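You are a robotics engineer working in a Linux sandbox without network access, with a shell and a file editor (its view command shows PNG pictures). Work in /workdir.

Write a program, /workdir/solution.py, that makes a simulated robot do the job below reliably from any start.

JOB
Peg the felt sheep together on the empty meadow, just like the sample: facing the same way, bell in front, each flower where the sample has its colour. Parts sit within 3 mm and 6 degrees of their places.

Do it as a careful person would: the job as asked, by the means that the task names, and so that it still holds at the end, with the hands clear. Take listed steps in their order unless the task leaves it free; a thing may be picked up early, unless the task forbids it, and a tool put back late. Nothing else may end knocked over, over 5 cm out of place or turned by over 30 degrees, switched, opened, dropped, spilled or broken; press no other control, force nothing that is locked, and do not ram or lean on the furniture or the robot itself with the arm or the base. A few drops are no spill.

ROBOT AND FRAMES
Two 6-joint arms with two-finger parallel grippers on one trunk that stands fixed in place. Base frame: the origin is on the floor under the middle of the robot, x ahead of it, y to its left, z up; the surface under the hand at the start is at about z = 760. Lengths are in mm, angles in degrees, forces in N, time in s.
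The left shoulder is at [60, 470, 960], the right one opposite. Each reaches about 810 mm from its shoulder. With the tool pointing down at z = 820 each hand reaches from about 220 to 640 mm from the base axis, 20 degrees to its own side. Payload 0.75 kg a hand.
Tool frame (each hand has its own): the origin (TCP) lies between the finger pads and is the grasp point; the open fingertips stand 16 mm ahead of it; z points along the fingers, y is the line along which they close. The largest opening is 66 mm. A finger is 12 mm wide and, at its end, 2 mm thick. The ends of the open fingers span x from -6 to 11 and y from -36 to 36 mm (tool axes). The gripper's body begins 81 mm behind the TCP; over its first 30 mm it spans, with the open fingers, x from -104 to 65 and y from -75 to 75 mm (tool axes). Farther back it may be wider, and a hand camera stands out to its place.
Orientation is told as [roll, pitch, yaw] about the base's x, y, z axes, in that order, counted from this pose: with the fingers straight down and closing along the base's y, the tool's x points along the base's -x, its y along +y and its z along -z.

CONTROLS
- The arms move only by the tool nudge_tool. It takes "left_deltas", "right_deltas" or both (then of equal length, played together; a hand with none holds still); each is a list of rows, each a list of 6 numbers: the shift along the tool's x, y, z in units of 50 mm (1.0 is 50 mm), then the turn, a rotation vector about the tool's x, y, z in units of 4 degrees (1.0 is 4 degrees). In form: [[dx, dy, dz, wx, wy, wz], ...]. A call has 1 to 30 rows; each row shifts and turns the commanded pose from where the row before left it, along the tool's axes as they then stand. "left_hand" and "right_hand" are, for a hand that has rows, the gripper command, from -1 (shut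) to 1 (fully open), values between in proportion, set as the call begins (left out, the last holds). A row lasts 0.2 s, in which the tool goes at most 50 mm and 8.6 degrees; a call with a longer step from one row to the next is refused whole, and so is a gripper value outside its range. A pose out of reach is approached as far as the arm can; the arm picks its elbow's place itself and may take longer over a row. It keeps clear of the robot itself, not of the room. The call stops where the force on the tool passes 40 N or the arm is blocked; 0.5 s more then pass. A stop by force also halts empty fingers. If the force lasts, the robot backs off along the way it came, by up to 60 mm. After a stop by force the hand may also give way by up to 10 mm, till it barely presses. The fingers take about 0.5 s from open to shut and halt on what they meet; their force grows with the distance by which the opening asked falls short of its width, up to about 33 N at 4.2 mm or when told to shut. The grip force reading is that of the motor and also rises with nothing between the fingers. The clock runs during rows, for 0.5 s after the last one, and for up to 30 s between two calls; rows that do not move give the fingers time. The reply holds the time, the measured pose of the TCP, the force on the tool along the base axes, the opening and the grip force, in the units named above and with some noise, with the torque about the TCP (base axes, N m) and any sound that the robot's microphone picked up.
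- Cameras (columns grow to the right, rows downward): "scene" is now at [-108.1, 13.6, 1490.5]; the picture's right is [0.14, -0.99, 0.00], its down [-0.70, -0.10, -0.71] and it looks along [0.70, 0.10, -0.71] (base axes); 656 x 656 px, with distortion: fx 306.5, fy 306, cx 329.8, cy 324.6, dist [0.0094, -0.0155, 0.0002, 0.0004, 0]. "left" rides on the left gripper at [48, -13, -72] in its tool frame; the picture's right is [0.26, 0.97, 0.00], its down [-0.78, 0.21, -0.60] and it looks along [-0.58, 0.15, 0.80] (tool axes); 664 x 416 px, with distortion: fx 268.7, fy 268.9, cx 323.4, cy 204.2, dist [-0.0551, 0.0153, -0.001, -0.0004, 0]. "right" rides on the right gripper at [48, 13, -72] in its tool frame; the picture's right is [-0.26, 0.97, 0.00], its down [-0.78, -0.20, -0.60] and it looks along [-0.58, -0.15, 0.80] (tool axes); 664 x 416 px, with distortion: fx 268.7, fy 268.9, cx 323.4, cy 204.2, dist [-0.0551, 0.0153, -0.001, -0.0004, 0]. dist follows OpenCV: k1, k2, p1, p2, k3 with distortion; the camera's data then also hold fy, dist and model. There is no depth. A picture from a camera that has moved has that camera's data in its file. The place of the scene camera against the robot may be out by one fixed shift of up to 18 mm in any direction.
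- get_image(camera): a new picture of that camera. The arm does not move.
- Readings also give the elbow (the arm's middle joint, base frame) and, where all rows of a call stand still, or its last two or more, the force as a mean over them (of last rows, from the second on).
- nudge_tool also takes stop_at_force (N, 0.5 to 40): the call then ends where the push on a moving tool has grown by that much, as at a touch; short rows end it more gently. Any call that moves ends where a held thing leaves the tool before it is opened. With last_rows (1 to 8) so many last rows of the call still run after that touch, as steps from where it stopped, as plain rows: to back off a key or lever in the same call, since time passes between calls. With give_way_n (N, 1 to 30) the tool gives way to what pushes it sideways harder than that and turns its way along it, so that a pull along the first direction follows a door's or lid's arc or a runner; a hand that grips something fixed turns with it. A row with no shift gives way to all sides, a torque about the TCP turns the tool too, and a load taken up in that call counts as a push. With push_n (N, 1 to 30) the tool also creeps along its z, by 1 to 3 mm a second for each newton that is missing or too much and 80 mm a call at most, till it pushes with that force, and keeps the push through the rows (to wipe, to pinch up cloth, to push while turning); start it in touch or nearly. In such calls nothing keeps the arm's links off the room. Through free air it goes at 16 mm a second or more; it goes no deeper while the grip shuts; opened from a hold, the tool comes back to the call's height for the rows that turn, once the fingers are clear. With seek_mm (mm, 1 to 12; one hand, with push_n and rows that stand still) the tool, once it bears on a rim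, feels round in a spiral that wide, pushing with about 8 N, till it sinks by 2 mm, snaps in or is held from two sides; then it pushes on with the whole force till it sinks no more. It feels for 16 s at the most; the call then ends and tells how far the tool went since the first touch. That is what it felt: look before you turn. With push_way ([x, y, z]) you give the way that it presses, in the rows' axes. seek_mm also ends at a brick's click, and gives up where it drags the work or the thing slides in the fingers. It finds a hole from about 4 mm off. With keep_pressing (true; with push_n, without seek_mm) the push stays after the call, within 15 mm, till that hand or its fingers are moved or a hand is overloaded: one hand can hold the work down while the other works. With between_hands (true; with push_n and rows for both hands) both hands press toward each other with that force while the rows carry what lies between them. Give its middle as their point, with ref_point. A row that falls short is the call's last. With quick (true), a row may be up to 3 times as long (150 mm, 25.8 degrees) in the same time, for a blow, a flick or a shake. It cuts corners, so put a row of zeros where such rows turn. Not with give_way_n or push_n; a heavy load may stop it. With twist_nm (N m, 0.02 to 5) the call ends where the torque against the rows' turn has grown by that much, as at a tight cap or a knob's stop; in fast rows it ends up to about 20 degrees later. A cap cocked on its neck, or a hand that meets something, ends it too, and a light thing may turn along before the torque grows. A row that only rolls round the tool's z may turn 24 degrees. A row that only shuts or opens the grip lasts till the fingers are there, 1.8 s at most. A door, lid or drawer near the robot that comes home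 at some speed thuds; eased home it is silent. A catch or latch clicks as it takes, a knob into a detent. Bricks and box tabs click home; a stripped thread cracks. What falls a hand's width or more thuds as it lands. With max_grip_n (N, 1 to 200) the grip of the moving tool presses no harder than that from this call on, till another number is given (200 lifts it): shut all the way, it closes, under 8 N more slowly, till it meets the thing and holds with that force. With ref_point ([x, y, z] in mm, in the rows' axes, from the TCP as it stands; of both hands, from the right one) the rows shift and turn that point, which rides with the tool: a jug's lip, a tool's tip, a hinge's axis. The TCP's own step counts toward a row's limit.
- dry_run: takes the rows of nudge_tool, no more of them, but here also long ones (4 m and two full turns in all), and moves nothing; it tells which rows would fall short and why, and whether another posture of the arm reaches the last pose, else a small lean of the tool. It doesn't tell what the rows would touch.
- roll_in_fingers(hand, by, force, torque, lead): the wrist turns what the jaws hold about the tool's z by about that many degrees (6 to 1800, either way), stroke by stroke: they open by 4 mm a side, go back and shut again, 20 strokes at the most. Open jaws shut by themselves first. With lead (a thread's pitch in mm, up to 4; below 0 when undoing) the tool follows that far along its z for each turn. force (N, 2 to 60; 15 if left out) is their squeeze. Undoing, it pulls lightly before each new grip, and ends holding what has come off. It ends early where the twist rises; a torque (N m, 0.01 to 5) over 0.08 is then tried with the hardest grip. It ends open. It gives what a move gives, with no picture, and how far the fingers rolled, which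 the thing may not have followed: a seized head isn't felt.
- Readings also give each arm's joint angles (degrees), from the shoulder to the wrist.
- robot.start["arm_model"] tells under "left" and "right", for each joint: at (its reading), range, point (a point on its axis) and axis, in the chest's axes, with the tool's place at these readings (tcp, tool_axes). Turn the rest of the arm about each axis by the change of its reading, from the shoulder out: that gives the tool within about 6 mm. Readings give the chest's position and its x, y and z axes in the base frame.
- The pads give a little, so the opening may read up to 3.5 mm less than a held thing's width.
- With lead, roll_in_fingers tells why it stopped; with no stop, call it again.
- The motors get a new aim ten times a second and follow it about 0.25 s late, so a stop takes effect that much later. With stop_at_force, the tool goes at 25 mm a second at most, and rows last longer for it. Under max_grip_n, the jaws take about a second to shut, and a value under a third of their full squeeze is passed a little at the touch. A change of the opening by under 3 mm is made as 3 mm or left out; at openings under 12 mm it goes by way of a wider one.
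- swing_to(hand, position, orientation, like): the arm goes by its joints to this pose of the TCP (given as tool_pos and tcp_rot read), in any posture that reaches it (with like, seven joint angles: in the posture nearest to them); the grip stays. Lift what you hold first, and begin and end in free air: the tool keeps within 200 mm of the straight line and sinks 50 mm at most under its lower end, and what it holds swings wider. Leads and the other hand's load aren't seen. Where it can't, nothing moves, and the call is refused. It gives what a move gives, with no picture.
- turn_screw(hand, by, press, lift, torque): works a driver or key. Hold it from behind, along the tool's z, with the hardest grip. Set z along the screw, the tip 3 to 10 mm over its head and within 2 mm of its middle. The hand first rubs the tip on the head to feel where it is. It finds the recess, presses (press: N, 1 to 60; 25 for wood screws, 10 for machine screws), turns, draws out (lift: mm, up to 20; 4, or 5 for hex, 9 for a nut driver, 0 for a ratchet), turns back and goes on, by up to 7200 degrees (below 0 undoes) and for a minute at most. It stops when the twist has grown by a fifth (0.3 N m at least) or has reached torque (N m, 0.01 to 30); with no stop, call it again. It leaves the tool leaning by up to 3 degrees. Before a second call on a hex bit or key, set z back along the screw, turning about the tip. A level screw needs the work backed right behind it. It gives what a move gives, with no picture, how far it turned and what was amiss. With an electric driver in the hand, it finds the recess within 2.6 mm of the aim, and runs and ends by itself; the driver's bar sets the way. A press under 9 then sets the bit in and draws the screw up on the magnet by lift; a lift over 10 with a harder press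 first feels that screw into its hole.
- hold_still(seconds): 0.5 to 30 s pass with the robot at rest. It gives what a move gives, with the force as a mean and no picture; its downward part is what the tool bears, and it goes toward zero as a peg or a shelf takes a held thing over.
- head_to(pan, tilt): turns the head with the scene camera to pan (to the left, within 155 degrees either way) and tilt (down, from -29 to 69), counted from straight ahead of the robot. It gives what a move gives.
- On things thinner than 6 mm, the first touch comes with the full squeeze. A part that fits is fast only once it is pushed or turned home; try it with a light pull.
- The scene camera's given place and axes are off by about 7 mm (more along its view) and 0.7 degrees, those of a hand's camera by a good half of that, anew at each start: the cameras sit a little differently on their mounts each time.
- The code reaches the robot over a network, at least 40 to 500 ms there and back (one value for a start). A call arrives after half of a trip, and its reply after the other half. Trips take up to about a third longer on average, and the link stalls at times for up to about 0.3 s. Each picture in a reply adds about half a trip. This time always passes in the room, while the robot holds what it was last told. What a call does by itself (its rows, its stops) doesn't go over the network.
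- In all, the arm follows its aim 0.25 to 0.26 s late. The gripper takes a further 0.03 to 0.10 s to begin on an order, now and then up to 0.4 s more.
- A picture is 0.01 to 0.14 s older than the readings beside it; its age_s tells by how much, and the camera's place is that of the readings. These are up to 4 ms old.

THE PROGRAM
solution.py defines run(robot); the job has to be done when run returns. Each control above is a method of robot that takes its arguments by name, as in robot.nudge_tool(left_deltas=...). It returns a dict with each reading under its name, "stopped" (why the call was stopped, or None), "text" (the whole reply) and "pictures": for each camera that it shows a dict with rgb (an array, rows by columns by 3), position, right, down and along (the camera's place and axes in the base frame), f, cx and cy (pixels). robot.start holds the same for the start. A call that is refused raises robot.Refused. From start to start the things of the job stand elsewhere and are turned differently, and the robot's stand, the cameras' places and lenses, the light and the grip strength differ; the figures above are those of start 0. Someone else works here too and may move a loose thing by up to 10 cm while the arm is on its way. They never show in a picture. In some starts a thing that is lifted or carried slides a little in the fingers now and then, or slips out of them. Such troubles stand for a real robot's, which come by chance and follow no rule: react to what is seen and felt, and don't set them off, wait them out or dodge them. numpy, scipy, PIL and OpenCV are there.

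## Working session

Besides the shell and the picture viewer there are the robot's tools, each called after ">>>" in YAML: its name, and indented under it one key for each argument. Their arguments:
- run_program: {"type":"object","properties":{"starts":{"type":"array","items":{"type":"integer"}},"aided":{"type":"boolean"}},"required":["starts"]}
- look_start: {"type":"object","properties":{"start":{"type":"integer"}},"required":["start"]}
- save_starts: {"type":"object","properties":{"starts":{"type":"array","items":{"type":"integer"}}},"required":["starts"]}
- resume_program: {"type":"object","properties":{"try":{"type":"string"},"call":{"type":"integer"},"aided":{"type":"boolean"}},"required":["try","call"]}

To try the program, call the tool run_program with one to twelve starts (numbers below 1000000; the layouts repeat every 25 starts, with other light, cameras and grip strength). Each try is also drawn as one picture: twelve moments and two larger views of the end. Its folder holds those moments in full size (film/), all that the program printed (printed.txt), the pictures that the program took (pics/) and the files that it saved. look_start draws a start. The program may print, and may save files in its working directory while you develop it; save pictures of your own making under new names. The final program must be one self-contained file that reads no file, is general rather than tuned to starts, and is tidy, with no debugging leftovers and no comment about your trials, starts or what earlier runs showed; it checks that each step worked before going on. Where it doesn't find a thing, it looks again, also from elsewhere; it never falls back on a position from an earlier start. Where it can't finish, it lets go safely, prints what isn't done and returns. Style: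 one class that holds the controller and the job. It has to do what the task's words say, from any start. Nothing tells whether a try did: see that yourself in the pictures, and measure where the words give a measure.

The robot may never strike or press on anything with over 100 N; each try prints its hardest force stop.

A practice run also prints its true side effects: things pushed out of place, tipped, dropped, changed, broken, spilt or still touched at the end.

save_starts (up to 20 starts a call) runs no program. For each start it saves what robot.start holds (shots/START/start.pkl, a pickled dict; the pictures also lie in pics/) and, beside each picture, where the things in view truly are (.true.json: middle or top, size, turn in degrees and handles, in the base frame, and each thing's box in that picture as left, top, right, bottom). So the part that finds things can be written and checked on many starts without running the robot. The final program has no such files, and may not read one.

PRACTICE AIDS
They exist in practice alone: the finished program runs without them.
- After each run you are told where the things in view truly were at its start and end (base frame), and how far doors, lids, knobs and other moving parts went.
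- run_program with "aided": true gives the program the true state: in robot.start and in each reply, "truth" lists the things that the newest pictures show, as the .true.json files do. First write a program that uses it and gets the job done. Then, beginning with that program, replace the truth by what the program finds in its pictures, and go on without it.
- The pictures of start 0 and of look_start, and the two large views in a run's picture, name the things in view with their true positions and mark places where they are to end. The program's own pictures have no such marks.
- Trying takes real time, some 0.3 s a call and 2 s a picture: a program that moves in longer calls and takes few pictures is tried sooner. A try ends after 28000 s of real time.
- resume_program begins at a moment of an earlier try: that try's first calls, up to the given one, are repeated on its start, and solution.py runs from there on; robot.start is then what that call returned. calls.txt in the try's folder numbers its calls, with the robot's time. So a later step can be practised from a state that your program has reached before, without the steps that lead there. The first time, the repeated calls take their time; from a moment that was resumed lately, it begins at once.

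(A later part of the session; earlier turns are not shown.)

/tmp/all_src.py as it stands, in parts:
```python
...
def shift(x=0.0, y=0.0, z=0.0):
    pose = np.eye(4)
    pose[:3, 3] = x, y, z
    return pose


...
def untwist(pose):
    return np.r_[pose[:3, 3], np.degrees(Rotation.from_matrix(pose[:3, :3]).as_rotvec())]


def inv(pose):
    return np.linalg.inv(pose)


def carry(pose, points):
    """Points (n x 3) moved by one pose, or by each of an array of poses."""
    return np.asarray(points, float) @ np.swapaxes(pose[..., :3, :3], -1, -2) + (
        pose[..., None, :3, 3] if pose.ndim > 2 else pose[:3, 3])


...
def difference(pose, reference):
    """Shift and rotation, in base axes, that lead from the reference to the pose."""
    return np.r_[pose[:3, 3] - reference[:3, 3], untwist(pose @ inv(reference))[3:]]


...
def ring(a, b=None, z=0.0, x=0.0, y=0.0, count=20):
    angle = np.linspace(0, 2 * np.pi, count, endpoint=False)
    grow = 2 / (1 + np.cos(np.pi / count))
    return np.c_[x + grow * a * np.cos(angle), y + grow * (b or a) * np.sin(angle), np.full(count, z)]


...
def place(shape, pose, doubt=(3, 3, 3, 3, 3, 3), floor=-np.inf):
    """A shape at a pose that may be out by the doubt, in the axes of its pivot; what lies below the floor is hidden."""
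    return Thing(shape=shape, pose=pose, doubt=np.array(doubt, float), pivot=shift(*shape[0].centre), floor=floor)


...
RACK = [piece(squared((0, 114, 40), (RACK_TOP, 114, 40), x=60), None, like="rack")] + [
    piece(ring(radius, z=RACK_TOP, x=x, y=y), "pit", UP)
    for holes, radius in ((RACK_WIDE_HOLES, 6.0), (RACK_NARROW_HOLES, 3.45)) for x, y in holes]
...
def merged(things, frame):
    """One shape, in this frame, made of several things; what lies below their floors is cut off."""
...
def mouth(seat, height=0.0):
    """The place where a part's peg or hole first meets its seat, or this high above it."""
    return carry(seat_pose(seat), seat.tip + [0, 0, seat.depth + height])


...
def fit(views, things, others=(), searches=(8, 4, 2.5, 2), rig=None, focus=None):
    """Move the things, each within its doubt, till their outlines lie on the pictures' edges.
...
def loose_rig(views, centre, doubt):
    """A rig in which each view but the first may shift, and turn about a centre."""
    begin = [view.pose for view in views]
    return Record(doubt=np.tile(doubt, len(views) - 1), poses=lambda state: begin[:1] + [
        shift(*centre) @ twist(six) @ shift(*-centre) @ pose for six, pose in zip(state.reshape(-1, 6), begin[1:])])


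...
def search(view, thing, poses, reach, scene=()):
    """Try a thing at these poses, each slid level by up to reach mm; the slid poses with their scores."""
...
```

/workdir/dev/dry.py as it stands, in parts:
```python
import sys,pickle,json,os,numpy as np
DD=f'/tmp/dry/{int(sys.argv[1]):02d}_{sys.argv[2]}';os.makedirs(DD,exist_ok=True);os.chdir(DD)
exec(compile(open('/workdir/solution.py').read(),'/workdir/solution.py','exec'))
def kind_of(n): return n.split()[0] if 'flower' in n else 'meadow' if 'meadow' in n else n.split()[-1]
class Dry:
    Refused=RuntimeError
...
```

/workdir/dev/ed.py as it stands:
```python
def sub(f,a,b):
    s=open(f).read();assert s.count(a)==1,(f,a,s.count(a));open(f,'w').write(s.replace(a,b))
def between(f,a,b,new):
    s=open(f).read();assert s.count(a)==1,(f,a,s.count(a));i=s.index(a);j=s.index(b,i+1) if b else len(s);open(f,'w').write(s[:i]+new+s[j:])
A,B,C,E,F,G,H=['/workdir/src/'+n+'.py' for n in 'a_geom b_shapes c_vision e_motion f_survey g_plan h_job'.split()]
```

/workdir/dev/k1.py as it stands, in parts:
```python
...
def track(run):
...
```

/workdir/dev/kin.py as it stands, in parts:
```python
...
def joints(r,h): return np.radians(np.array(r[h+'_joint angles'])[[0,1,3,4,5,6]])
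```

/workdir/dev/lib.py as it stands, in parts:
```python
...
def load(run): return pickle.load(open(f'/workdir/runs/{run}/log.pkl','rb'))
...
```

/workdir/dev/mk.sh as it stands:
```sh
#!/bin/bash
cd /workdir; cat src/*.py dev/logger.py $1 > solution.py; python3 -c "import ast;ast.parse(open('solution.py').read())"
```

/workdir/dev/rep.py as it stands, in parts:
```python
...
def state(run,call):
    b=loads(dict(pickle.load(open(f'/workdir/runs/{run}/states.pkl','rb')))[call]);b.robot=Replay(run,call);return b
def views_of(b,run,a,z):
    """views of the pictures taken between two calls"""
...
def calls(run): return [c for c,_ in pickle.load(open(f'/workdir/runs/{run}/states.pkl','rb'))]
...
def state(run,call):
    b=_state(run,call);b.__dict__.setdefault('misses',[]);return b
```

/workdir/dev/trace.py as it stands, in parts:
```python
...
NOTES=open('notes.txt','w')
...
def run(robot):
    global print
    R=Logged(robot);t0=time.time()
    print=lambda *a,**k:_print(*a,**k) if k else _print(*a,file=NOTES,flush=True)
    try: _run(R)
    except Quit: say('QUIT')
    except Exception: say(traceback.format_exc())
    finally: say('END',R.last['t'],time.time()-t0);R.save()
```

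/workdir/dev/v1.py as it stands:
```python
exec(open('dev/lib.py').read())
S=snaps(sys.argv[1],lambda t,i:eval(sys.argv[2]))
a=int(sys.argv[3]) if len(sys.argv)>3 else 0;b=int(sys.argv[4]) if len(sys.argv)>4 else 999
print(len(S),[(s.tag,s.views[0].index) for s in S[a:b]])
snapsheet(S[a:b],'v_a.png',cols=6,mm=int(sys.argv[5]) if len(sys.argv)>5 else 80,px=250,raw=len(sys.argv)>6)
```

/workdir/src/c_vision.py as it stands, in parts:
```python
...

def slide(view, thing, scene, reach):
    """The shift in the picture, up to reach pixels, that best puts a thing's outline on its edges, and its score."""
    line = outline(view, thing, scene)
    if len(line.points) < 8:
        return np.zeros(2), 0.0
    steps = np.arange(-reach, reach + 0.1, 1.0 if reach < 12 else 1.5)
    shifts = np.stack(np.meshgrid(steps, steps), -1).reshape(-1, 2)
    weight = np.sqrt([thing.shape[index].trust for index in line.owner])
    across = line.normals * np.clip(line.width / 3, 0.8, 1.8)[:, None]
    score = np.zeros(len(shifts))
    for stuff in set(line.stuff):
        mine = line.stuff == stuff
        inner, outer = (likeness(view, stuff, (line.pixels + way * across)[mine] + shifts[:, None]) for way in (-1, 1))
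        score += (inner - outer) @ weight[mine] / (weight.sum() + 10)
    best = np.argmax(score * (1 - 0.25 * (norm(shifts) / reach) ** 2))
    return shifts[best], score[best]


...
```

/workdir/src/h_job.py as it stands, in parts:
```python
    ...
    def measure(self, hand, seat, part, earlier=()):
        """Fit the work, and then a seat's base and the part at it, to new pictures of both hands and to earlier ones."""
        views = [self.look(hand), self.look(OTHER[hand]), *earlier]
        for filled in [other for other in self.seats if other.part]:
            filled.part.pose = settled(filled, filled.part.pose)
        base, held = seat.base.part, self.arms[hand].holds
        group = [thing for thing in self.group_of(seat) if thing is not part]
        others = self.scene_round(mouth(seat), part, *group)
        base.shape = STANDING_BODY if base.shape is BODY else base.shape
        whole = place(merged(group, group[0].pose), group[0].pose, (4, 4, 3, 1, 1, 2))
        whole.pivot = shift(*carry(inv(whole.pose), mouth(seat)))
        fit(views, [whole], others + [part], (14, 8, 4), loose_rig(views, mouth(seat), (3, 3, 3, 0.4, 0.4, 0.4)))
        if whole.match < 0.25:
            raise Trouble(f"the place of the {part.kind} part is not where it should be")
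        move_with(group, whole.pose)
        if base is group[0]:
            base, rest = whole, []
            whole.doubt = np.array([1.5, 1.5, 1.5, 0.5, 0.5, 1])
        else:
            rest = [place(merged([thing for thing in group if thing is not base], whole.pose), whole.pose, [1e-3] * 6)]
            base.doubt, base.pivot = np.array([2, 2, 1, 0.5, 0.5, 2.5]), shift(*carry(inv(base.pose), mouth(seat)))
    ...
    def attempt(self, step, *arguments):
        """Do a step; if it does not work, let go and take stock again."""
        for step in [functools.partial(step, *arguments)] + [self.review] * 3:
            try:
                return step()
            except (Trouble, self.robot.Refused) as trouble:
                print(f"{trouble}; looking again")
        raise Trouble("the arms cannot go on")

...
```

View /workdir/v_a.png

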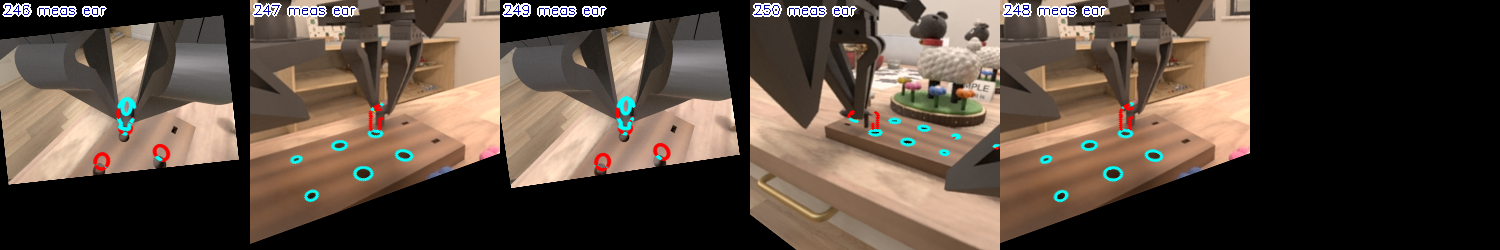

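View /workdir/v_b.png

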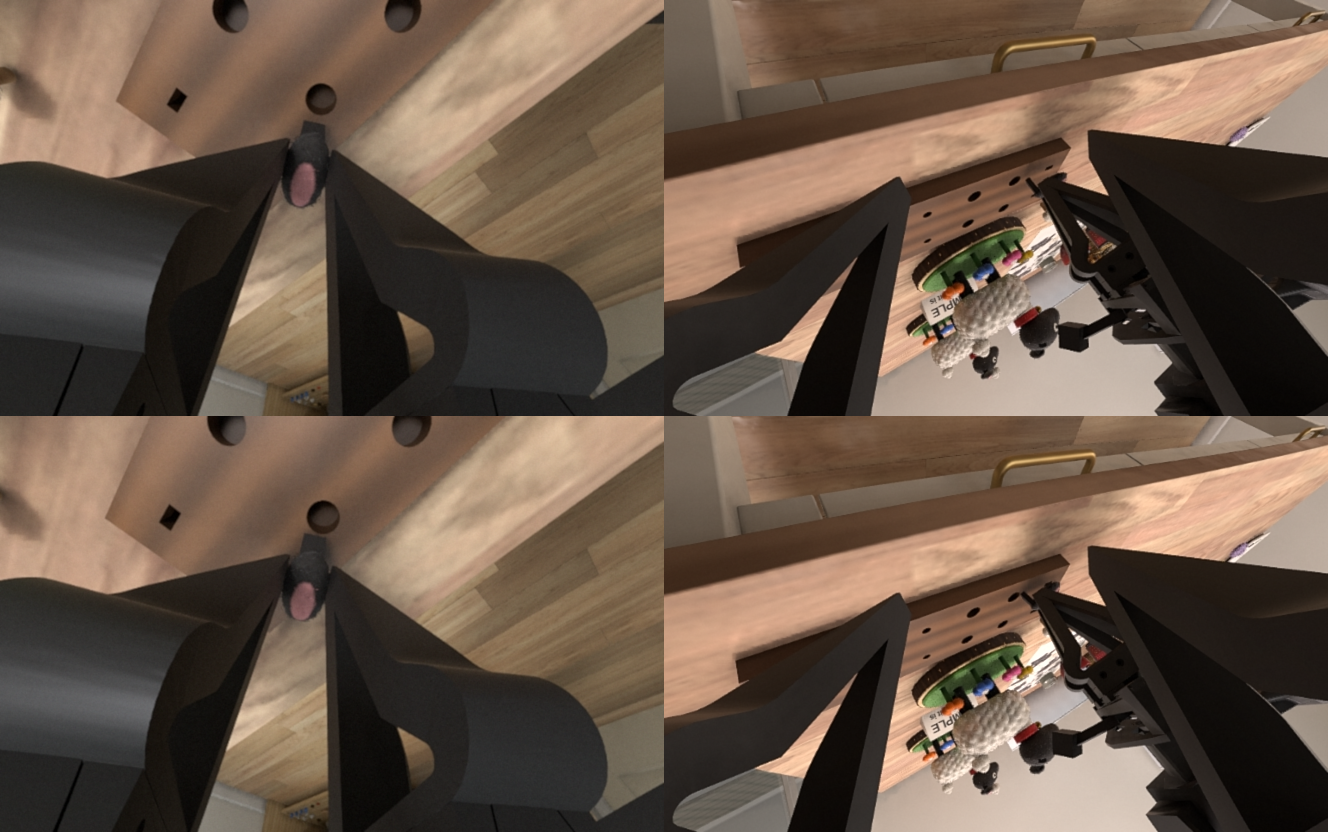

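```bash
cd /workdir; cat dev/tr2.py; python3 - <<'EOF'
exec(open('/workdir/dev/rep.py').read())
run='026_start19'
L=load(run)
print({t['name'] for c,(tg,r) in enumerate(L) for t in (r.get('truth') or [])})
for c in calls(run):
    b=state(run,c);print(c,untwist(b.rack.part.pose).round(1),untwist(b.ground.part.pose).round(1))
b=state(run,651)
for a,z in ((665,670),(670,676),(676,680),(680,700)):
  for v in views_of(b,run,a,z):
    t=place(RACK,b.rack.part.pose)
    r=search(v,t,[t.pose],25)[0]
    print(a,v.hand,v.joints.round(),(r.pose-t.pose)[:3,3].round(1),round(r.score,2))
print({h:a.offsets.round(1) for h,a in b.arms.items()})
EOF
cat /tmp/ms_new.txt
```

```text
exec(open('dev/lib.py').read())
L=load(sys.argv[1]);last={};a=int(sys.argv[3]) if len(sys.argv)>3 else 0;b=int(sys.argv[4]) if len(sys.argv)>4 else 9999;seen=set()
for k,(t,r) in enumerate(L):
    for x in r.get('truth') or []:
        if any(w in x['name'] for w in sys.argv[2].split(',')):
            key=(x['name'],tuple(x['centre']),x['yaw'],x['tilt'])
            if key not in seen and a<=k+1<=b: print(k+1,x['name'].split()[-1],x['centre'],'yaw',x['yaw'],'tilt',x['tilt'],x.get('foot_top_z'))
            seen.add(key)
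{'orange felt flower', 'blue felt flower', 'pink felt flower', 'black sheep leg', 'black sheep ear', 'black sheep head', 'red bell collar', 'yellow felt flower', 'woolly sheep body', 'cream wool tuft', 'green meadow base'}
42 [ 475.7   84.2  760.    -0.    -0.  -135.1] [ 535.9  -28.8  760.     0.     0.  -139. ]
79 [ 475.7   84.2  760.    -0.    -0.  -135.1] [ 536.9  -28.9  760.    -0.    -0.  -139.2]
113 [ 475.7   84.2  760.    -0.    -0.  -135.1] [ 538.1  -29.5  760.    -0.    -0.  -139.9]
167 [ 475.7   84.2  760.    -0.    -0.  -135.1] [ 540.6  -29.5  760.    -0.     0.  -138.2]
231 [ 475.7   84.2  760.    -0.    -0.  -135.1] [ 545.5  -22.7  760.     0.    -0.  -136.9]
267 [ 475.7   84.2  760.    -0.    -0.  -135.1] [ 544.5  -22.5  760.    -0.    -0.  -136.4]
304 [ 475.7   84.2  760.    -0.    -0.  -135.1] [ 547.4  -21.9  760.    -0.    -0.  -136.6]
343 [ 475.7   84.2  760.    -0.    -0.  -135.1] [ 547.4  -18.8  760.    -0.     0.  -135.6]
381 [ 475.7   84.2  760.    -0.    -0.  -135.1] [ 547.8  -18.7  760.     0.    -0.  -135.9]
400 [ 475.7   84.2  760.    -0.    -0.  -135.1] [ 547.8  -18.7  760.     0.    -0.  -135.9]
435 [ 475.7   84.2  760.    -0.    -0.  -135.1] [ 549.3  -18.   760.     0.    -0.  -136. ]
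500 [ 475.7   84.2  760.    -0.    -0.  -135.1] [ 544.9  -19.7  760.     0.    -0.  -136.4]
537 [ 475.7   84.2  760.    -0.    -0.  -135.1] [ 547.9  -17.   760.     0.    -0.  -135.4]
574 [ 475.7   84.2  760.    -0.    -0.  -135.1] [ 549.3  -20.1  760.    -0.    -0.  -137.6]
594 [ 475.7   84.2  760.    -0.    -0.  -135.1] [ 549.3  -20.1  760.    -0.    -0.  -137.6]
631 [ 475.7   84.2  760.    -0.    -0.  -135.1] [ 545.8  -16.1  760.     0.    -0.  -135.1]
651 [ 475.7   84.2  760.    -0.    -0.  -135.1] [ 545.8  -16.1  760.     0.    -0.  -135.1]
665 left [ 41.  47.  66.   2.  66. 116.] [-2.  -2.8  0. ] 0.27
665 right [  37.   42.   77.   62.   45. -135.] [-4.8 -0.2  0. ] 0.43
670 right [  37.   42.   77.   62.   45. -135.] [-4.9 -0.2  0. ] 0.42
670 left [ 41.  46.  67.   2.  64. 117.] [-2.  -3.2  0. ] 0.28
670 right [ 74.  54.  56. -42.  56. 118.] [-0.6 -8.   0. ] 0.71
676 left [ 41.  47.  67.   2.  64. 117.] [-1.2 -3.5  0. ] 0.25
676 right [ 74.  54.  56. -42.  56. 118.] [-0.5 -9.9  0. ] 0.73
680 left [ 41.  45.  66.   2.  67. 117.] [-2.2 -3.8  0. ] 0.31
680 left [ 44.  48.  63.  -6.  69. 107.] [-1.1 -2.3  0. ] 0.33
680 right [ 74.  53.  56. -42.  56. 118.] [-0.6 -9.8  0. ] 0.75
680 left [55. 25. 68.  1. 81. 13.] [-3.8 -7.5  0. ] 0.73
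680 left [43. 18. 93.  3. 34.  0.] [ 0. -0.  0.] 0.0
{'left': array([ 0.7,  0.2, -0.7, -2.2,  1.2, -1.9]), 'right': array([-0.2, -0. , -0.4,  1.2,  0.1,  0.3])}
```

```bash
cd /workdir; cat > /tmp/e3.py <<'EOF'
exec(open('dev/ed.py').read())
sub(C,'''def slide(view, thing, scene, reach):''','''def track(views, shape, pose, centre, scene):
    """The shape fitted round a centre, from this pose or, if that matches poorly, from beside it, with the views moved to fit."""
    tries = []
    for step in np.r_[np.zeros((1, 3)), ring(9, count=6)]:
        thing = place(shape, shift(*step) @ pose, (4, 4, 3, 1, 1, 2))
        thing.pivot, thing.views = shift(*carry(inv(pose), centre)), [Record(**vars(view)) for view in views]
        fit(thing.views, [thing], scene, (14, 8, 4), loose_rig(thing.views, centre, (3, 3, 3, 0.4, 0.4, 0.4)))
        tries.append(thing)
        if tries[0].match > 0.62:
            break
    return max(tries, key=lambda thing: thing.match + 0.1 * (thing is tries[0]))


def slide(view, thing, scene, reach):''')
between(H,'''        whole = place(merged(group, group[0].pose), group[0].pose, (4, 4, 3, 1, 1, 2))''','''        if whole.match < 0.25:''','''        whole = track(views, merged(group, group[0].pose), group[0].pose, mouth(seat), others + [part])
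        views = whole.views
''')
EOF
python3 /tmp/e3.py; python3 - <<'EOF'
import re,glob,collections,numpy as np
D=collections.defaultdict(list)
for f in glob.glob('runs/026*/notes.txt'):
    for l in open(f):
        if 'SEAT' in l: k=l.split('SEAT')[1].split()[0]
        m=re.search(r'meas w (\S+)',l)
        if m: D[k].append(float(m[1]))
for k,v in D.items(): print(k,len(v),np.percentile(v,[0,2,10,50]))
exec(open('/workdir/dev/rep.py').read())
run='026_start19';b=state(run,651);c=carry(b.rack.part.pose,[0,0,0])
for a,z in ((665,670),(670,676),(676,680)):
    V=sorted(views_of(b,run,a,z),key=lambda v:v.hand)
    w=track(V,RACK,b.rack.part.pose,np.array([462,98,774.]),[]);print(w.match,difference(w.pose,b.rack.part.pose),[difference(x.pose,y.pose) for x,y in zip(w.views,V)][1:])
EOF
cat /tmp/ms_new.txt
```

```text
yellow 70 [0.77   0.7938 0.849  0.905 ]
pink 68 [0.79 0.83 0.86 0.91]
orange 67 [0.77   0.8032 0.83   0.89  ]
blue 78 [0.76   0.7862 0.817  0.89  ]
leg 319 [0.63 0.71 0.77 0.85]
body 89 [0.55 0.62 0.67 0.75]
tuft 88 [0.7    0.7074 0.73   0.81  ]
collar 69 [0.63   0.6636 0.726  0.81  ]
head 35 [0.66   0.7008 0.752  0.82  ]
ear 42 [0.48   0.5374 0.75   0.86  ]
0.9245947857122865 [-3.24 -6.33  1.53 -0.06 -0.53 -0.48] [array([-1.16,  0.26, -3.64,  0.14,  0.18, -0.51])]
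0.9390232605310216 [-3.54 -6.62  1.59  0.   -0.2  -0.43] [array([-0.95,  0.08, -3.73,  0.16,  0.45, -0.48]), array([-0.99,  1.54, -1.67, -0.05, -0.35, -0.1 ])]
0.8333306994128623 [-2.82 -7.46  1.45  0.16  0.35 -0.6 ] [array([ 0.58,  0.98, -1.27, -0.04, -0.13, -0.06])]
```

```bash
cd /workdir; cat > /tmp/e4.py <<'EOF'
exec(open('dev/ed.py').read())
sub(C,'tries[0].match > 0.62','tries[0].match > 0.7')
sub(C,'''    """The shape fitted round a centre, from this pose or, if that matches poorly, from beside it, with the views moved to fit."""''','''    """The shape fitted, with its own views, from this pose or, if that matches poorly, from beside it."""''')
sub(H,'''                return step()
            except (Trouble, self.robot.Refused) as trouble:''','''                return step()
            except Exception as trouble:''')
sub(H,'''                step()
            except (Trouble, self.robot.Refused) as trouble:''','''                step()
            except Exception as trouble:''')
sub('/workdir/dev/trace.py','''    print=lambda *a,**k:_print(*a,**k) if k else _print(*a,file=NOTES,flush=True)''','''    import sys
    def print(*a,**k):
        if k: return _print(*a,**k)
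        if sys.exc_info()[0] not in (None,Trouble): _print(traceback.format_exc(),file=NOTES)
        _print(*a,file=NOTES,flush=True)''')
EOF
python3 /tmp/e4.py; sleep 240; cat /tmp/ms_new.txt; ps aux | grep ms.py | head; cat dev/ms.py; cat dev/dry.py
```

```text
== new 947
flower meadow n 65 mean [0.05 0.06 0.07] sd [0.58 0.64 0.56] lat50/90/max [0.65 1.32 2.23] btilt 0.4 tilt 0.9 sunk [0.94 2.23 4.65] left [1.44 5.41] 
flower meadow n129 mean [-0.32 -0.    0.16] sd [1.76 0.79 0.93] lat50/90/max [ 0.77  1.64 13.18] btilt 0.4 tilt 1.2 sunk [0.94 2.23 4.65] left [1.44 5.41] 
leg    meadow n 70 mean [ 0.1  -0.01  0.76] sd [0.54 0.54 0.69] lat50/90/max [0.61 1.12 1.6 ] btilt 0.5 tilt 0.7 sunk [0.87 3.31 5.14] left [3.14 6.05] 
leg    meadow n128 mean [ 0.02 -0.06  0.73] sd [0.54 0.55 0.75] lat50/90/max [0.61 1.18 2.2 ] btilt 0.5 tilt 0.6 sunk [0.87 3.31 5.14] left [3.14 6.05] 
agent    11159  0.0  0.0   4320  2620 ?        S    03:26   0:00 grep ms.py
"""offline test of measure: python3 dev/ms.py TAG PATCH kinds runs..."""
exec(open('/workdir/dev/rep.py').read())
import re
tag,patch,kinds=sys.argv[1:4]
if patch!='-': exec(open(patch).read())
CEN=dict(meadow=(0,0,10),body=(0,0,35.3),head=(-1.2,0,17.6),collar=(-3.8,0,4.4),leg=(0,0,28),tuft=(0,0,14.5),ear=(0,11.5,10),**{c:(0,0,21.4) for c in COLOURS})
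WORD=dict(meadow='meadow',body='body',head='head',collar='collar',leg='leg',tuft='tuft',ear='ear',**{c:c for c in COLOURS})
out=[]
for run in sys.argv[4:]:
    L=load(run);S=shots(run);pk=[k for k,(t,r) in enumerate(L) if t.startswith('pic')]
    X=pickle.load(open(f'runs/{run}/extra.pkl','rb'));cs=calls(run)
    notes=open(f'runs/{run}/notes.txt').read()
    blocks={int(m[1]):(int(m[2]),m[3]) for m in re.finditer(r'c(\d+)\] SEAT \w+ (\d+) try \d+\n(.*?)(?=\[t\d+ c\d+\] (?:SEAT|LETGO)|\Z)',notes,re.S)}
    def tru(k,word,near):
        for j in range(k,0,-1):
            c=[x for x in L[j][1].get('truth') or [] if word in x['name'] and norm(np.subtract(x['centre'],near))<22]
            if c: return min(c,key=lambda x:norm(np.subtract(x['centre'],near)))
    for c0,c1 in zip(cs,cs[1:]+[len(L)]):
        if c0 not in blocks or not re.search(r'onward \S+ False',blocks[c0][1]): continue
        idx,text=blocks[c0];b=state(run,c0);seat=b.seats[idx]
        if kinds!='all' and ('flower' if seat.kind in COLOURS else seat.kind) not in kinds.split(','): continue
        E_=[e for e in X if c0<=pk[e[1][0]['index']]<c1]
        holds=[e for e in E_ if e[0].startswith('hold')]
        n=len(re.findall(r'  meas ',text));M=[e for e in E_ if e[0][:4] in('meas','left')][:n]
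        if not holds or not M: continue
        e=holds[0];i=e[1][0]['index'];hand=S[i][1];b.note(S[i][3]);d=e[2][0]
        part=min((p for p in b.loose if p.kind==seat.kind),key=lambda p:norm((p.pose-d['pose'])[:2,3]));b.loose.remove(part)
        part.pose,part.shape,part.floor=d['pose'],d['shape'],-np.inf;part.in_hand=inv(b.tool_at(hand))@part.pose
        part.pivot=inv(part.in_hand)@shift(*carry(inv(b.tool_at(hand)),e[4]));part.width=15;b.arms[hand].holds=part
        for old in b.built:
            old.__dict__.setdefault('on_seat',np.eye(4))
        if 'settle' in globals(): settle(b)
        def view(i):
            t,h,p,r=S[i];b.note(r);b.robot=Record(get_image=lambda camera:{'pictures':{h:p}});v=SheepBuilder.look(b,h);v.index=i;return v
        for j,e in enumerate(M):
            ids=[v['index'] for v in e[1]]
            earlier=[view(i) for i in ids[2:]];held=e[0][:4]=='meas'
            if not held:
                b.note(S[ids[0]-1][3]);sym=min(symmetries(seat.kind),key=lambda s:norm(untwist(inv(seat_pose(seat)@s)@part.pose)[3:]))
                b.arms[hand].holds=None;part.shape,part.pivot=SHAPES[part.kind],shift(*SHAPES[part.kind][0].centre);b.loose.append(part)
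                part.pose,part.on_seat,part.floor=seat_pose(seat)@sym,sym,seat_floor(seat)
            vs=[view(i) for i in ids[:2]];it=iter(vs);b.look=lambda h:next(it)
            try: b.measure(hand,seat,part,earlier)
            except Trouble as t: print(run,c0,j,t);break
            base=seat.base.part;bk=getattr(base,'kind','meadow');k=pk[ids[1]]
            pc,bc=carry(part.pose,CEN[part.kind]),carry(base.pose,CEN[bk])
            t,u=tru(k,WORD[part.kind],pc),tru(k,WORD[bk],bc)
            if not t or not u: continue
            my=heading(base.pose[:2,0]);dy=(u['yaw']-my+90)%180-90
            tm=np.array(u['centre'])+carry(turn('z',my+dy),carry(inv(base.pose),mouth(seat))-CEN[bk])
            tip=carry(part.pose,seat.tip);err=(tip-mouth(seat))-(np.array(t['centre'])+tip-pc-tm)
            rec=dict(run=run,call=k,kind=part.kind,bk=bk,j=j,n=len(ids),held=held,err=carry(turn('z',-my),err),off=carry(turn('z',-my),tip-mouth(seat)),tilt=(angle_between(part.pose[:3,2],np.array(UP)),t['tilt']),btilt=(angle_between(base.pose[:3,2],np.array(UP)),u['tilt']),match=part.match,serr=seat_error(seat,part.pose),dyaw=((heading(part.pose[:2,0])-my)-(t['yaw']-u['yaw'])+90)%180-90)
            out.append(rec)
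pickle.dump(out,open(f'/tmp/ms_{tag}.pkl','wb'))
import sys,pickle,json,os,numpy as np
DD=f'/tmp/dry/{int(sys.argv[1]):02d}_{sys.argv[2]}';os.makedirs(DD,exist_ok=True);os.chdir(DD)
exec(compile(open('/workdir/solution.py').read(),'/workdir/solution.py','exec'))
def kind_of(n): return n.split()[0] if 'flower' in n else 'meadow' if 'meadow' in n else n.split()[-1]
class Dry:
    Refused=RuntimeError
    def __init__(s,n):
        s.start=pickle.load(open(f'/workdir/shots/{n}/start.pkl','rb')); s.start['truth']=json.load(open(f'/workdir/shots/{n}/pics/000_scene.true.json'))['things']
        s.r=dict(s.start,stopped=None,text=''); s.p={h:read_pose(s.start,h) for h in HANDS}; s.n=0;s.k=0;s.rows=0;s.width=20
        s.arm={h:arm_geometry(s.start,h) for h in HANDS};s.q={h:inverse(s.arm[h],s.p[h]) for h in HANDS}
    def nudge_tool(s,**kw):
        s.n+=1;s.r['t']+=.5
        for h in HANDS:
            for row in kw.get(h+'_deltas',[]):
                d=np.array(row)*[50,50,50,4,4,4]; assert norm(d[:3])<=50 and norm(d[3:])<=8.6; s.p[h]=s.p[h]@twist(d);s.rows+=1;s.r['t']+=.2
                c=inverse(s.arm[h],s.p[h])-JOINT_SAG;assert np.isfinite(c).all();s.q[h]=np.clip(s.q[h],c-JOINT_FRICTION,c+JOINT_FRICTION)
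            P=forward(s.arm[h],s.q[h])[2];s.r[h+'_joint angles']=np.insert(s.q[h],2,0)
            if h+'_hand' in kw: s.r[h+'_gripper_width']=33*(1+kw[h+'_hand']) or s.width
            s.r[h+'_tool_pos']=P[:3,3]; s.r[h+'_tcp_rot']=Rotation.from_matrix((P@turn('y',180))[:3,:3]).as_euler('xyz',degrees=True)
        return dict(s.r)
    def head_to(s,**k): return dict(s.r)
    def get_image(s,camera): s.k+=1; p=dict(s.start['pictures'][camera]);p['rgb']=p['rgb']*0+128; return {'pictures':{camera:p}}
d=Dry(int(sys.argv[1]))
def begin(b):
    for h in HANDS: b.park(h)
    for t in d.start['truth']:
        kind=kind_of(t['name']);P=shift(t['centre'][0],t['centre'][1],760 if kind=='ear' else t['foot_top_z'][0])@turn('z',t['yaw'])
        if kind=='ear': P=P@turn('z',-6.6)@shift(0,-15.5,0.6)@turn('x',-28.4)@turn('y',-12.6);P=shift(z=760-lowest(EAR,P))@P
        if kind=='meadow': b.ground.part=place(MEADOW,P);continue
        th=place(SHAPES[kind],P,floor=776 if kind in RACKED else -np.inf);th.kind=kind;th.upset=False;b.loose.append(th)
    b.find_rack();b.stages=sheep_seats(b.ground,COLOURS,int(sys.argv[2]));b.seats=sum(b.stages,[]);b.table=[t.pose[:2,3] for t in b.things]
SheepBuilder.begin=begin;SheepBuilder.take_stock=lambda b,v:None
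LIKELY=-1
_fit=fit
def fit(views,things,others=(),searches=(2,),rig=None):
    _fit(views,things,others,searches[-1:],rig)
    for t in things: t.match=1
def rp(b,views,kind,poses,*a,**k): t=place(SHAPES[kind],poses[0]);t.kind=kind;t.rating=t.match=1;t.upset=bool(t.pose[2,2]<.7);return t
SheepBuilder.recognise_part=rp
hook('put_down',before=lambda b,h,r:setattr(b,'lastrest',r.rest))
hook('pick',before=lambda b,w:setattr(d,'width',w.width))
def search(view,thing,poses,reach,scene=()): return [Record(pose=p,score=0) for p in poses]
def rate(*a): return .5
Logged.save=lambda s:None
keep=snap=lambda *a:None
SheepBuilder.overview=lambda *a:[]
_tr=SheepBuilder.travel
def travel(b,hand,pose):
    try: return _tr(b,hand,pose)
    except Trouble:
        r=b.robot;b.robot=None;b.__dict__.pop('lastview',None);open('/tmp/travel.pkl','wb').write(dumps((b,hand,pose)));b.robot=r;raise
SheepBuilder.travel=travel
run(d); _print('calls',d.n,'rows',d.rows,'pics',d.k)
import resource;_print('rss MB',resource.getrusage(resource.RUSAGE_SELF).ru_maxrss/1024)
```

```bash
cd /workdir; python3 - <<'EOF'
import pickle,glob,numpy as np
np.set_printoptions(precision=1,suppress=True)
R=sum((pickle.load(open(f,'rb')) for f in glob.glob('/tmp/ms_new_?.pkl')),[])
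for r in R:
    if np.hypot(*r['err'][:2])>2.6 or (r['held'] and r['off'][2]<-4 and np.hypot(*r['off'][:2])>2.8): print(r['run'],r['call'],r['kind'],r['j'],r['n'],r['held'],r['err'],r['off'],np.round(r['tilt']),round(r['match'],2))
EOF
sed -i 's/^def fit(views,things,others=(),searches=(2,),rig=None):/def fit(views,things,others=(),searches=(2,),rig=None,focus=None):/; s/_fit(views,things,others,searches\[-1:\],rig)/_fit(views,things,others,searches[-1:],rig,focus)/' dev/dry.py; bash dev/mk.sh dev/trace.py; (python3 dev/dry.py 15 0 & python3 dev/dry.py 18 0; wait) 2>&1 | tail; for d in 15_0 18_0; do grep -c SEAT /tmp/dry/$d/notes.txt; grep -E "TROUBLE|NOVIEW|Error|finished|not done|END" /tmp/dry/$d/notes.txt; done
```

```text
026_start15 203 blue 2 2 True [-1.2 -0.5 -0.2] [-2.4 -1.6 -6.6] [4. 1.] 0.83
026_start15 206 blue 3 2 True [-2.6 -1.  -1.3] [ -4.4  -1.6 -14.5] [7. 1.] 0.86
026_start15 369 leg 2 2 True [-0.1  0.4  0.8] [ 0.2  3.4 -4.1] [4. 1.] 0.91
026_start15 382 leg 5 2 True [-0.2  1.   1.2] [  0.4   4.6 -12.7] [4. 3.] 0.75
026_start15 392 leg 7 2 True [-0.2  1.1  0.7] [ 0.8  3.2 -6.2] [3. 2.] 0.82
026_start15 395 leg 8 2 True [-0.5  0.8  0.7] [ -0.3   3.8 -13.3] [3. 3.] 0.78
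026_start15 405 leg 10 2 True [-0.2  1.3  0.6] [ 0.1  3.  -6.4] [3. 1.] 0.87
026_start15 408 leg 11 2 True [-0.3  2.9  0.6] [  0.5   5.1 -13.3] [5. 2.] 0.81
026_start15 423 leg 14 2 True [-1.   1.9  0.3] [  0.1   4.3 -13.6] [5. 1.] 0.76
026_start15 436 leg 17 2 True [-0.6  1.4  0.4] [  0.2   4.2 -13.6] [4. 1.] 0.76
026_start15 449 leg 20 2 True [-0.3  1.   0.6] [  0.6   4.2 -13.3] [4. 2.] 0.8
026_start15 459 leg 22 2 True [0.  1.  0.8] [ 0.1  3.2 -9.1] [4. 2.] 0.82
026_start20 200 leg 8 2 True [-0.6 -1.   5.4] [-2.3 -2.5 -8.4] [5. 1.] 0.86
026_start20 203 leg 9 2 True [-1.6 -0.5  6.5] [-2.9 -3.1 -7.4] [6. 1.] 0.86
026_start20 206 leg 10 2 True [-1.  -0.4  7. ] [-2.2 -2.6 -6.9] [6. 1.] 0.83
026_start20 216 leg 12 2 True [1.8 1.3 4.1] [ 2.   2.6 -6.9] [2. 1.] 0.82
026_start20 219 leg 13 2 True [1.5 2.5 4.5] [ 3.   1.9 -9.5] [1. 2.] 0.76
023_start12 202 leg 2 2 True [-1.7 -1.4  0.5] [-2.5 -2.6 -4.5] [4. 1.] 0.72
023_start14 153 blue 0 2 True [-2.   2.  -0.6] [-2.2  2.   1.2] [7. 1.] 0.85
023_start14 174 blue 4 2 True [ 0.5 -0.5  0.7] [ 2.1 -2.1 -5.7] [5. 2.] 0.79
026_start5 279 leg 7 2 True [ 0.5  1.  -0.2] [ 0.6  2.8 -6. ] [5. 1.] 0.72
026_start5 282 leg 8 2 True [-0.3  1.5 -0.3] [  1.1   3.6 -14.1] [6. 1.] 0.61
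026_start6 261 blue 3 2 True [-1.9  1.  -1. ] [ -3.6   1.3 -14.3] [5. 0.] 0.81
026_start12 313 leg 2 2 True [-1.4 -1.5  0.9] [-1.3 -3.1 -6.1] [3. 1.] 0.72
026_start12 316 leg 3 2 True [-1.  -1.8  1.1] [ -2.5  -3.5 -12.8] [3. 1.] 0.67
026_start12 353 leg 3 2 True [-1.1 -0.8  1.6] [ -2.9  -2.3 -12.4] [4. 1.] 0.69
023_start2 50 yellow 0 2 True [-8.8  2.8 -3.2] [-1.9 -3.1  4.5] [ 3. 10.] 0.61
023_start2 53 yellow 1 2 True [-10.3   2.9  -4.3] [-3.3 -0.6  4.3] [0. 9.] 0.64
023_start2 58 yellow 2 2 True [-10.7   3.1  -4.3] [-1.  -0.2 -3.7] [1. 9.] 0.66
023_start2 65 yellow 3 2 True [-13.    2.1  -5.1] [-0.2  0.6  4.5] [ 4. 16.] 0.63
023_start2 70 yellow 4 2 True [-14.    2.7  -5.9] [-0.  -1.3 -3.2] [ 5. 20.] 0.67
023_start4 212 pink 2 2 True [ 1.1 -0.2 -0.4] [ 3.3 -0.5 -6.7] [7. 3.] 1.0
023_start5 100 yellow 10 2 True [ 0.3 -2.8 -0.3] [-2.1 -4.  -3.6] [6. 0.] 0.94
023_start9 180 pink 4 2 True [-1.3 -2.4 -0. ] [-2.   1.4 -0.3] [6. 9.] 0.99
023_start9 194 pink 7 2 True [-1.9 -2.2 -0.7] [-1.   1.  -1.1] [3. 8.] 0.98
023_start9 199 pink 8 2 True [-3.4 -0.6 -0.6] [-4.4  4.2 10.1] [6. 8.] 0.95
023_start11 187 blue 4 2 True [ 0.7 -0.2  0.1] [ 3.  -0.5 -8.3] [2. 4.] 0.91
calls 369 rows 4105 pics 214
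rss MB 362.9296875
calls 339 rows 4025 pics 186
rss MB 352.46484375
15
the sheep is finished
END 1005.5000000000754 113.37916803359985
16
TROUBLE no ear part is in reach @ <module> advance
TROUBLE no ear part is in reach @ <module> advance
END 974.5000000000697 131.88389468193054
```

```bash
cd /workdir; sed -n 1,24p runs/023_start2/notes.txt | cut -c1-200; python3 dev/v1.py 023_start2 "t[5:]=='yellow' and i<32" 0 6 110
```

```text
[t100 c33] STOCK ............... [('ear', 0.47)] missing []
[t100 c33] SEAT yellow 0 try 1
[t100 c33]  pick yellow right lean 45/45 w 22.0 cost 2.2  [345.  -9. 760.]
  spot r 0.49 m 0.69 n 78 [ 6.7 -3.9  2.  -3.3  0.4 -2. ]
  spot r 0.46 m 0.61 n 103 [-0.3 -0.9  1.1 -0.2  0.2  0.4]
   edge [ 0.2  1.3 -0.3] dz -2.0 F [1.0, 2.7, -0.5]
[t141 c42]   grip 18.3 6.8 F [0.1, 0.9, 1.1] q [ 74.  52.  67. -49.  71. 114.]
  hold [ 0.4 -0.2  0.4  1.7 -6.8 -1.2] 15.5
  onward 2.3 False
[t165 c51]   meas w 0.84 m 0.50 n 139 seat [-0.5 -0.5 -0.2 -0.2 -0.1  0.2] hand [-0.4 -1.   0.5 -0.3 -1.1  4.4] rel [  -1.4   -3.2    5.1   -2.9   -2.9 -122.9]
[t169 c54]   meas w 0.83 m 0.53 n 136 seat [-0.8 -0.5  0.9 -0.1 -0.6 -0.1] hand [-0.5 -0.4  0.6  0.4 -0.6  1.5] rel [  -3.    -0.5    4.6   -1.1   -0.7 -120.9]
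   edge [-0.8 -0.2 -1.6] dz 0.0 F [0.7, 0.2, 0.1]
   RUB yellow (2.5, 4.0) calls 1 [-0.3  0.3 -3.7] F [-2.0, -2.5, 0.0] sag [-0.1 -2.   0.1 -0.1 -0.7  0.2]
[t175 c59]   meas w 0.85 m 0.58 n 116 seat [ 0.2  0.6 -0.3  0.5  0.7  0.2] hand [-0.3 -0.1  0.7  0.9 -1.3  0.8] rel [  -1.    -0.1   -3.7   -1.     0.9 -122.2]
   edge [ 3.6  2.7 10.4] dz -9.0 F [-0.5, -1.3, 1.6]
   lower -15 [ 3.6  2.7 -4.6] False
[t188 c66]   meas w 0.84 m 0.55 n 134 seat [-0.1 -1.1  0.5 -0.5 -0.3 -0.3] hand [-0.8  0.   1.1  1.   3.5  0.7] rel [  -0.2    0.6    4.7    3.5   -2.4 -120.9]
   edge [-2.5 -2.2 -7.1] dz 0.0 F [-0.7, -0.3, -0.6]
   RUB yellow (2.5, 4.0) calls 1 [-1.3  1.3 -3.7] F [-0.8, 0.6, 0.5] sag [-0.1 -2.1  0.5 -0.2 -0.8  0.2]
[t194 c71]   meas w 0.86 m 0.62 n 120 seat [ 0.4  1.2 -0.9  0.6  0.4  0.6] hand [-1.  -0.1  1.3  0.2  0.7  0.6] rel [   0.    -1.4   -3.1    4.6   -3.1 -121.9]
   edge [3.8 2.2 7.4] dz -9.6 F [4.4, 4.0, 2.1]
   lower -15 [ 3.8  2.3 -7.6] True
TROUBLE the yellow part is not seen where it should be
the yellow part is not seen where it should be; looking again
8 [('spot yellow', 13), ('spot yellow', 14), ('hold yellow', 15), ('meas yellow', 16), ('meas yellow', 18), ('meas yellow', 20)]
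```

View /workdir/v_a.png

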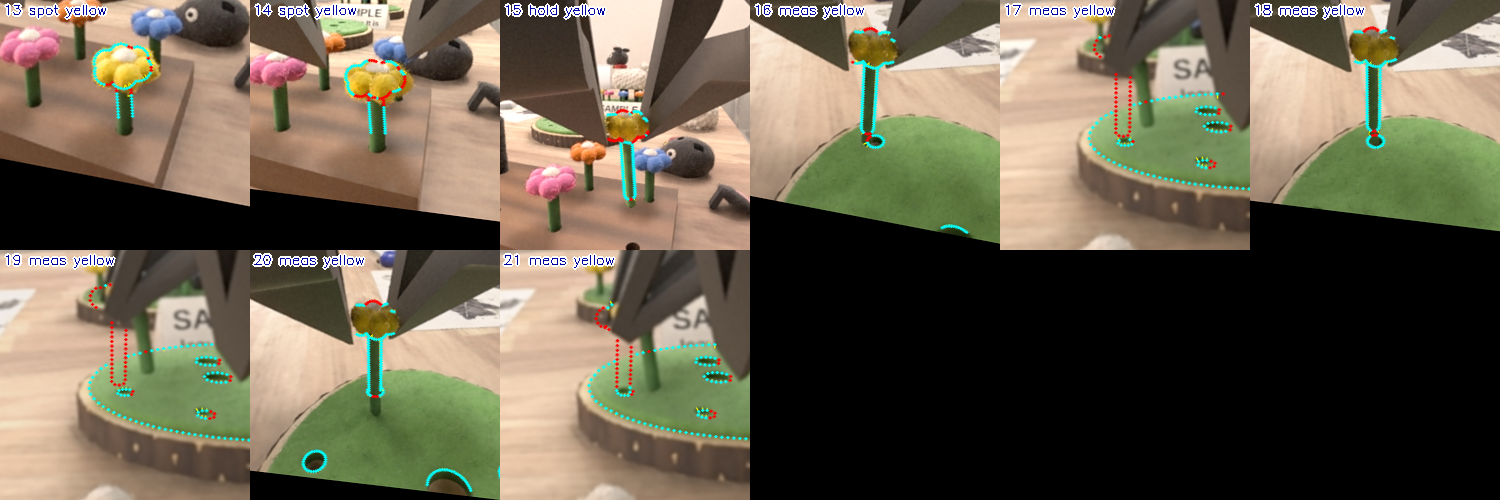

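```bash
cd /workdir; awk '/c16[0-9]\] SEAT|c15[0-9]\] SEAT/{p=1} p{print} /c22[0-9]\] SEAT/{exit}' runs/026_start20/notes.txt | cut -c1-190; python3 dev/tr2.py 026_start20 leg 160 230
```

```text
160 leg [495.0, 38.0, 792.0] yaw -139.0 tilt 0 [764.0, 820.0]
160 leg [521.0, 8.0, 792.0] yaw -139.0 tilt 0 [764.0, 820.0]
160 leg [492.0, -17.0, 792.0] yaw -140.0 tilt 0 [764.0, 820.0]
161 leg [492.0, -18.0, 805.0] yaw -140.0 tilt 1 [777.0, 833.0]
162 leg [491.0, -18.0, 820.0] yaw -140.0 tilt 1 [792.0, 848.0]
163 leg [492.0, -18.0, 820.0] yaw -140.0 tilt 1 [792.0, 848.0]
164 leg [582.0, -85.0, 831.0] yaw -148.0 tilt 9 [803.0, 860.0]
165 leg [581.0, -80.0, 817.0] yaw -148.0 tilt 9 [789.0, 846.0]
166 leg [581.0, -80.0, 818.0] yaw -148.0 tilt 9 [789.0, 846.0]
170 leg [576.0, -79.0, 812.0] yaw -148.0 tilt 5 [783.0, 840.0]
171 leg [577.0, -83.0, 811.0] yaw -148.0 tilt 4 [783.0, 840.0]
173 leg [577.0, -83.0, 812.0] yaw -148.0 tilt 4 [783.0, 840.0]
176 leg [579.0, -82.0, 810.0] yaw -147.0 tilt 4 [782.0, 839.0]
177 leg [595.0, -99.0, 794.0] yaw -131.0 tilt 0 [766.0, 822.0]
177 leg [578.0, -85.0, 800.0] yaw -147.0 tilt 3 [772.0, 829.0]
180 leg [594.0, -99.0, 794.0] yaw -130.0 tilt 0 [766.0, 822.0]
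180 leg [578.0, -85.0, 795.0] yaw -147.0 tilt 3 [766.0, 823.0]
183 leg [596.0, -98.0, 794.0] yaw -131.0 tilt 0 [766.0, 822.0]
183 leg [581.0, -83.0, 794.0] yaw -146.0 tilt 2 [766.0, 822.0]
185 leg [581.0, -83.0, 794.0] yaw -147.0 tilt 2 [766.0, 822.0]
186 leg [598.0, -96.0, 794.0] yaw -131.0 tilt 0 [766.0, 822.0]
186 leg [583.0, -81.0, 794.0] yaw -146.0 tilt 2 [766.0, 822.0]
189 leg [583.0, -81.0, 805.0] yaw -146.0 tilt 2 [777.0, 834.0]
190 leg [598.0, -97.0, 794.0] yaw -131.0 tilt 0 [766.0, 822.0]
190 leg [581.0, -82.0, 805.0] yaw -148.0 tilt 2 [776.0, 833.0]
193 leg [581.0, -83.0, 805.0] yaw -148.0 tilt 2 [777.0, 833.0]
195 leg [597.0, -98.0, 794.0] yaw -131.0 tilt 0 [766.0, 822.0]
195 leg [581.0, -84.0, 808.0] yaw -149.0 tilt 2 [780.0, 836.0]
196 leg [597.0, -100.0, 794.0] yaw -130.0 tilt 0 [766.0, 822.0]
196 leg [580.0, -86.0, 798.0] yaw -149.0 tilt 1 [770.0, 826.0]
197 leg [597.0, -101.0, 794.0] yaw -130.0 tilt 0 [766.0, 822.0]
199 leg [580.0, -86.0, 794.0] yaw -148.0 tilt 1 [766.0, 822.0]
202 leg [581.0, -86.0, 794.0] yaw -148.0 tilt 1 [766.0, 822.0]
205 leg [599.0, -101.0, 794.0] yaw -130.0 tilt 0 [766.0, 822.0]
205 leg [583.0, -86.0, 794.0] yaw -147.0 tilt 1 [766.0, 822.0]
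208 leg [598.0, -101.0, 794.0] yaw -130.0 tilt 0 [766.0, 822.0]
208 leg [583.0, -86.0, 807.0] yaw -147.0 tilt 1 [779.0, 835.0]
209 leg [598.0, -102.0, 794.0] yaw -130.0 tilt 0 [766.0, 822.0]
209 leg [582.0, -88.0, 806.0] yaw -148.0 tilt 0 [778.0, 834.0]
214 leg [597.0, -104.0, 794.0] yaw -130.0 tilt 0 [766.0, 822.0]
214 leg [581.0, -91.0, 807.0] yaw -148.0 tilt 0 [779.0, 835.0]
215 leg [597.0, -107.0, 794.0] yaw -130.0 tilt 0 [766.0, 822.0]
215 leg [580.0, -92.0, 797.0] yaw -148.0 tilt 1 [769.0, 825.0]
218 leg [598.0, -110.0, 794.0] yaw -130.0 tilt 0 [766.0, 822.0]
218 leg [582.0, -94.0, 794.0] yaw -148.0 tilt 2 [766.0, 822.0]
219 leg [598.0, -109.0, 794.0] yaw -130.0 tilt 0 [766.0, 822.0]
219 leg [583.0, -94.0, 794.0] yaw -148.0 tilt 2 [766.0, 823.0]
221 leg [599.0, -111.0, 794.0] yaw -131.0 tilt 0 [766.0, 822.0]
221 leg [584.0, -95.0, 794.0] yaw -147.0 tilt 3 [766.0, 822.0]
224 leg [602.0, -110.0, 794.0] yaw -132.0 tilt 0 [766.0, 822.0]
224 leg [586.0, -94.0, 794.0] yaw -146.0 tilt 3 [766.0, 822.0]
225 leg [602.0, -111.0, 794.0] yaw -132.0 tilt 0 [766.0, 822.0]
226 leg [586.0, -94.0, 794.0] yaw -147.0 tilt 3 [766.0, 822.0]
227 leg [586.0, -96.0, 794.0] yaw -147.0 tilt 0 [766.0, 822.0]
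```

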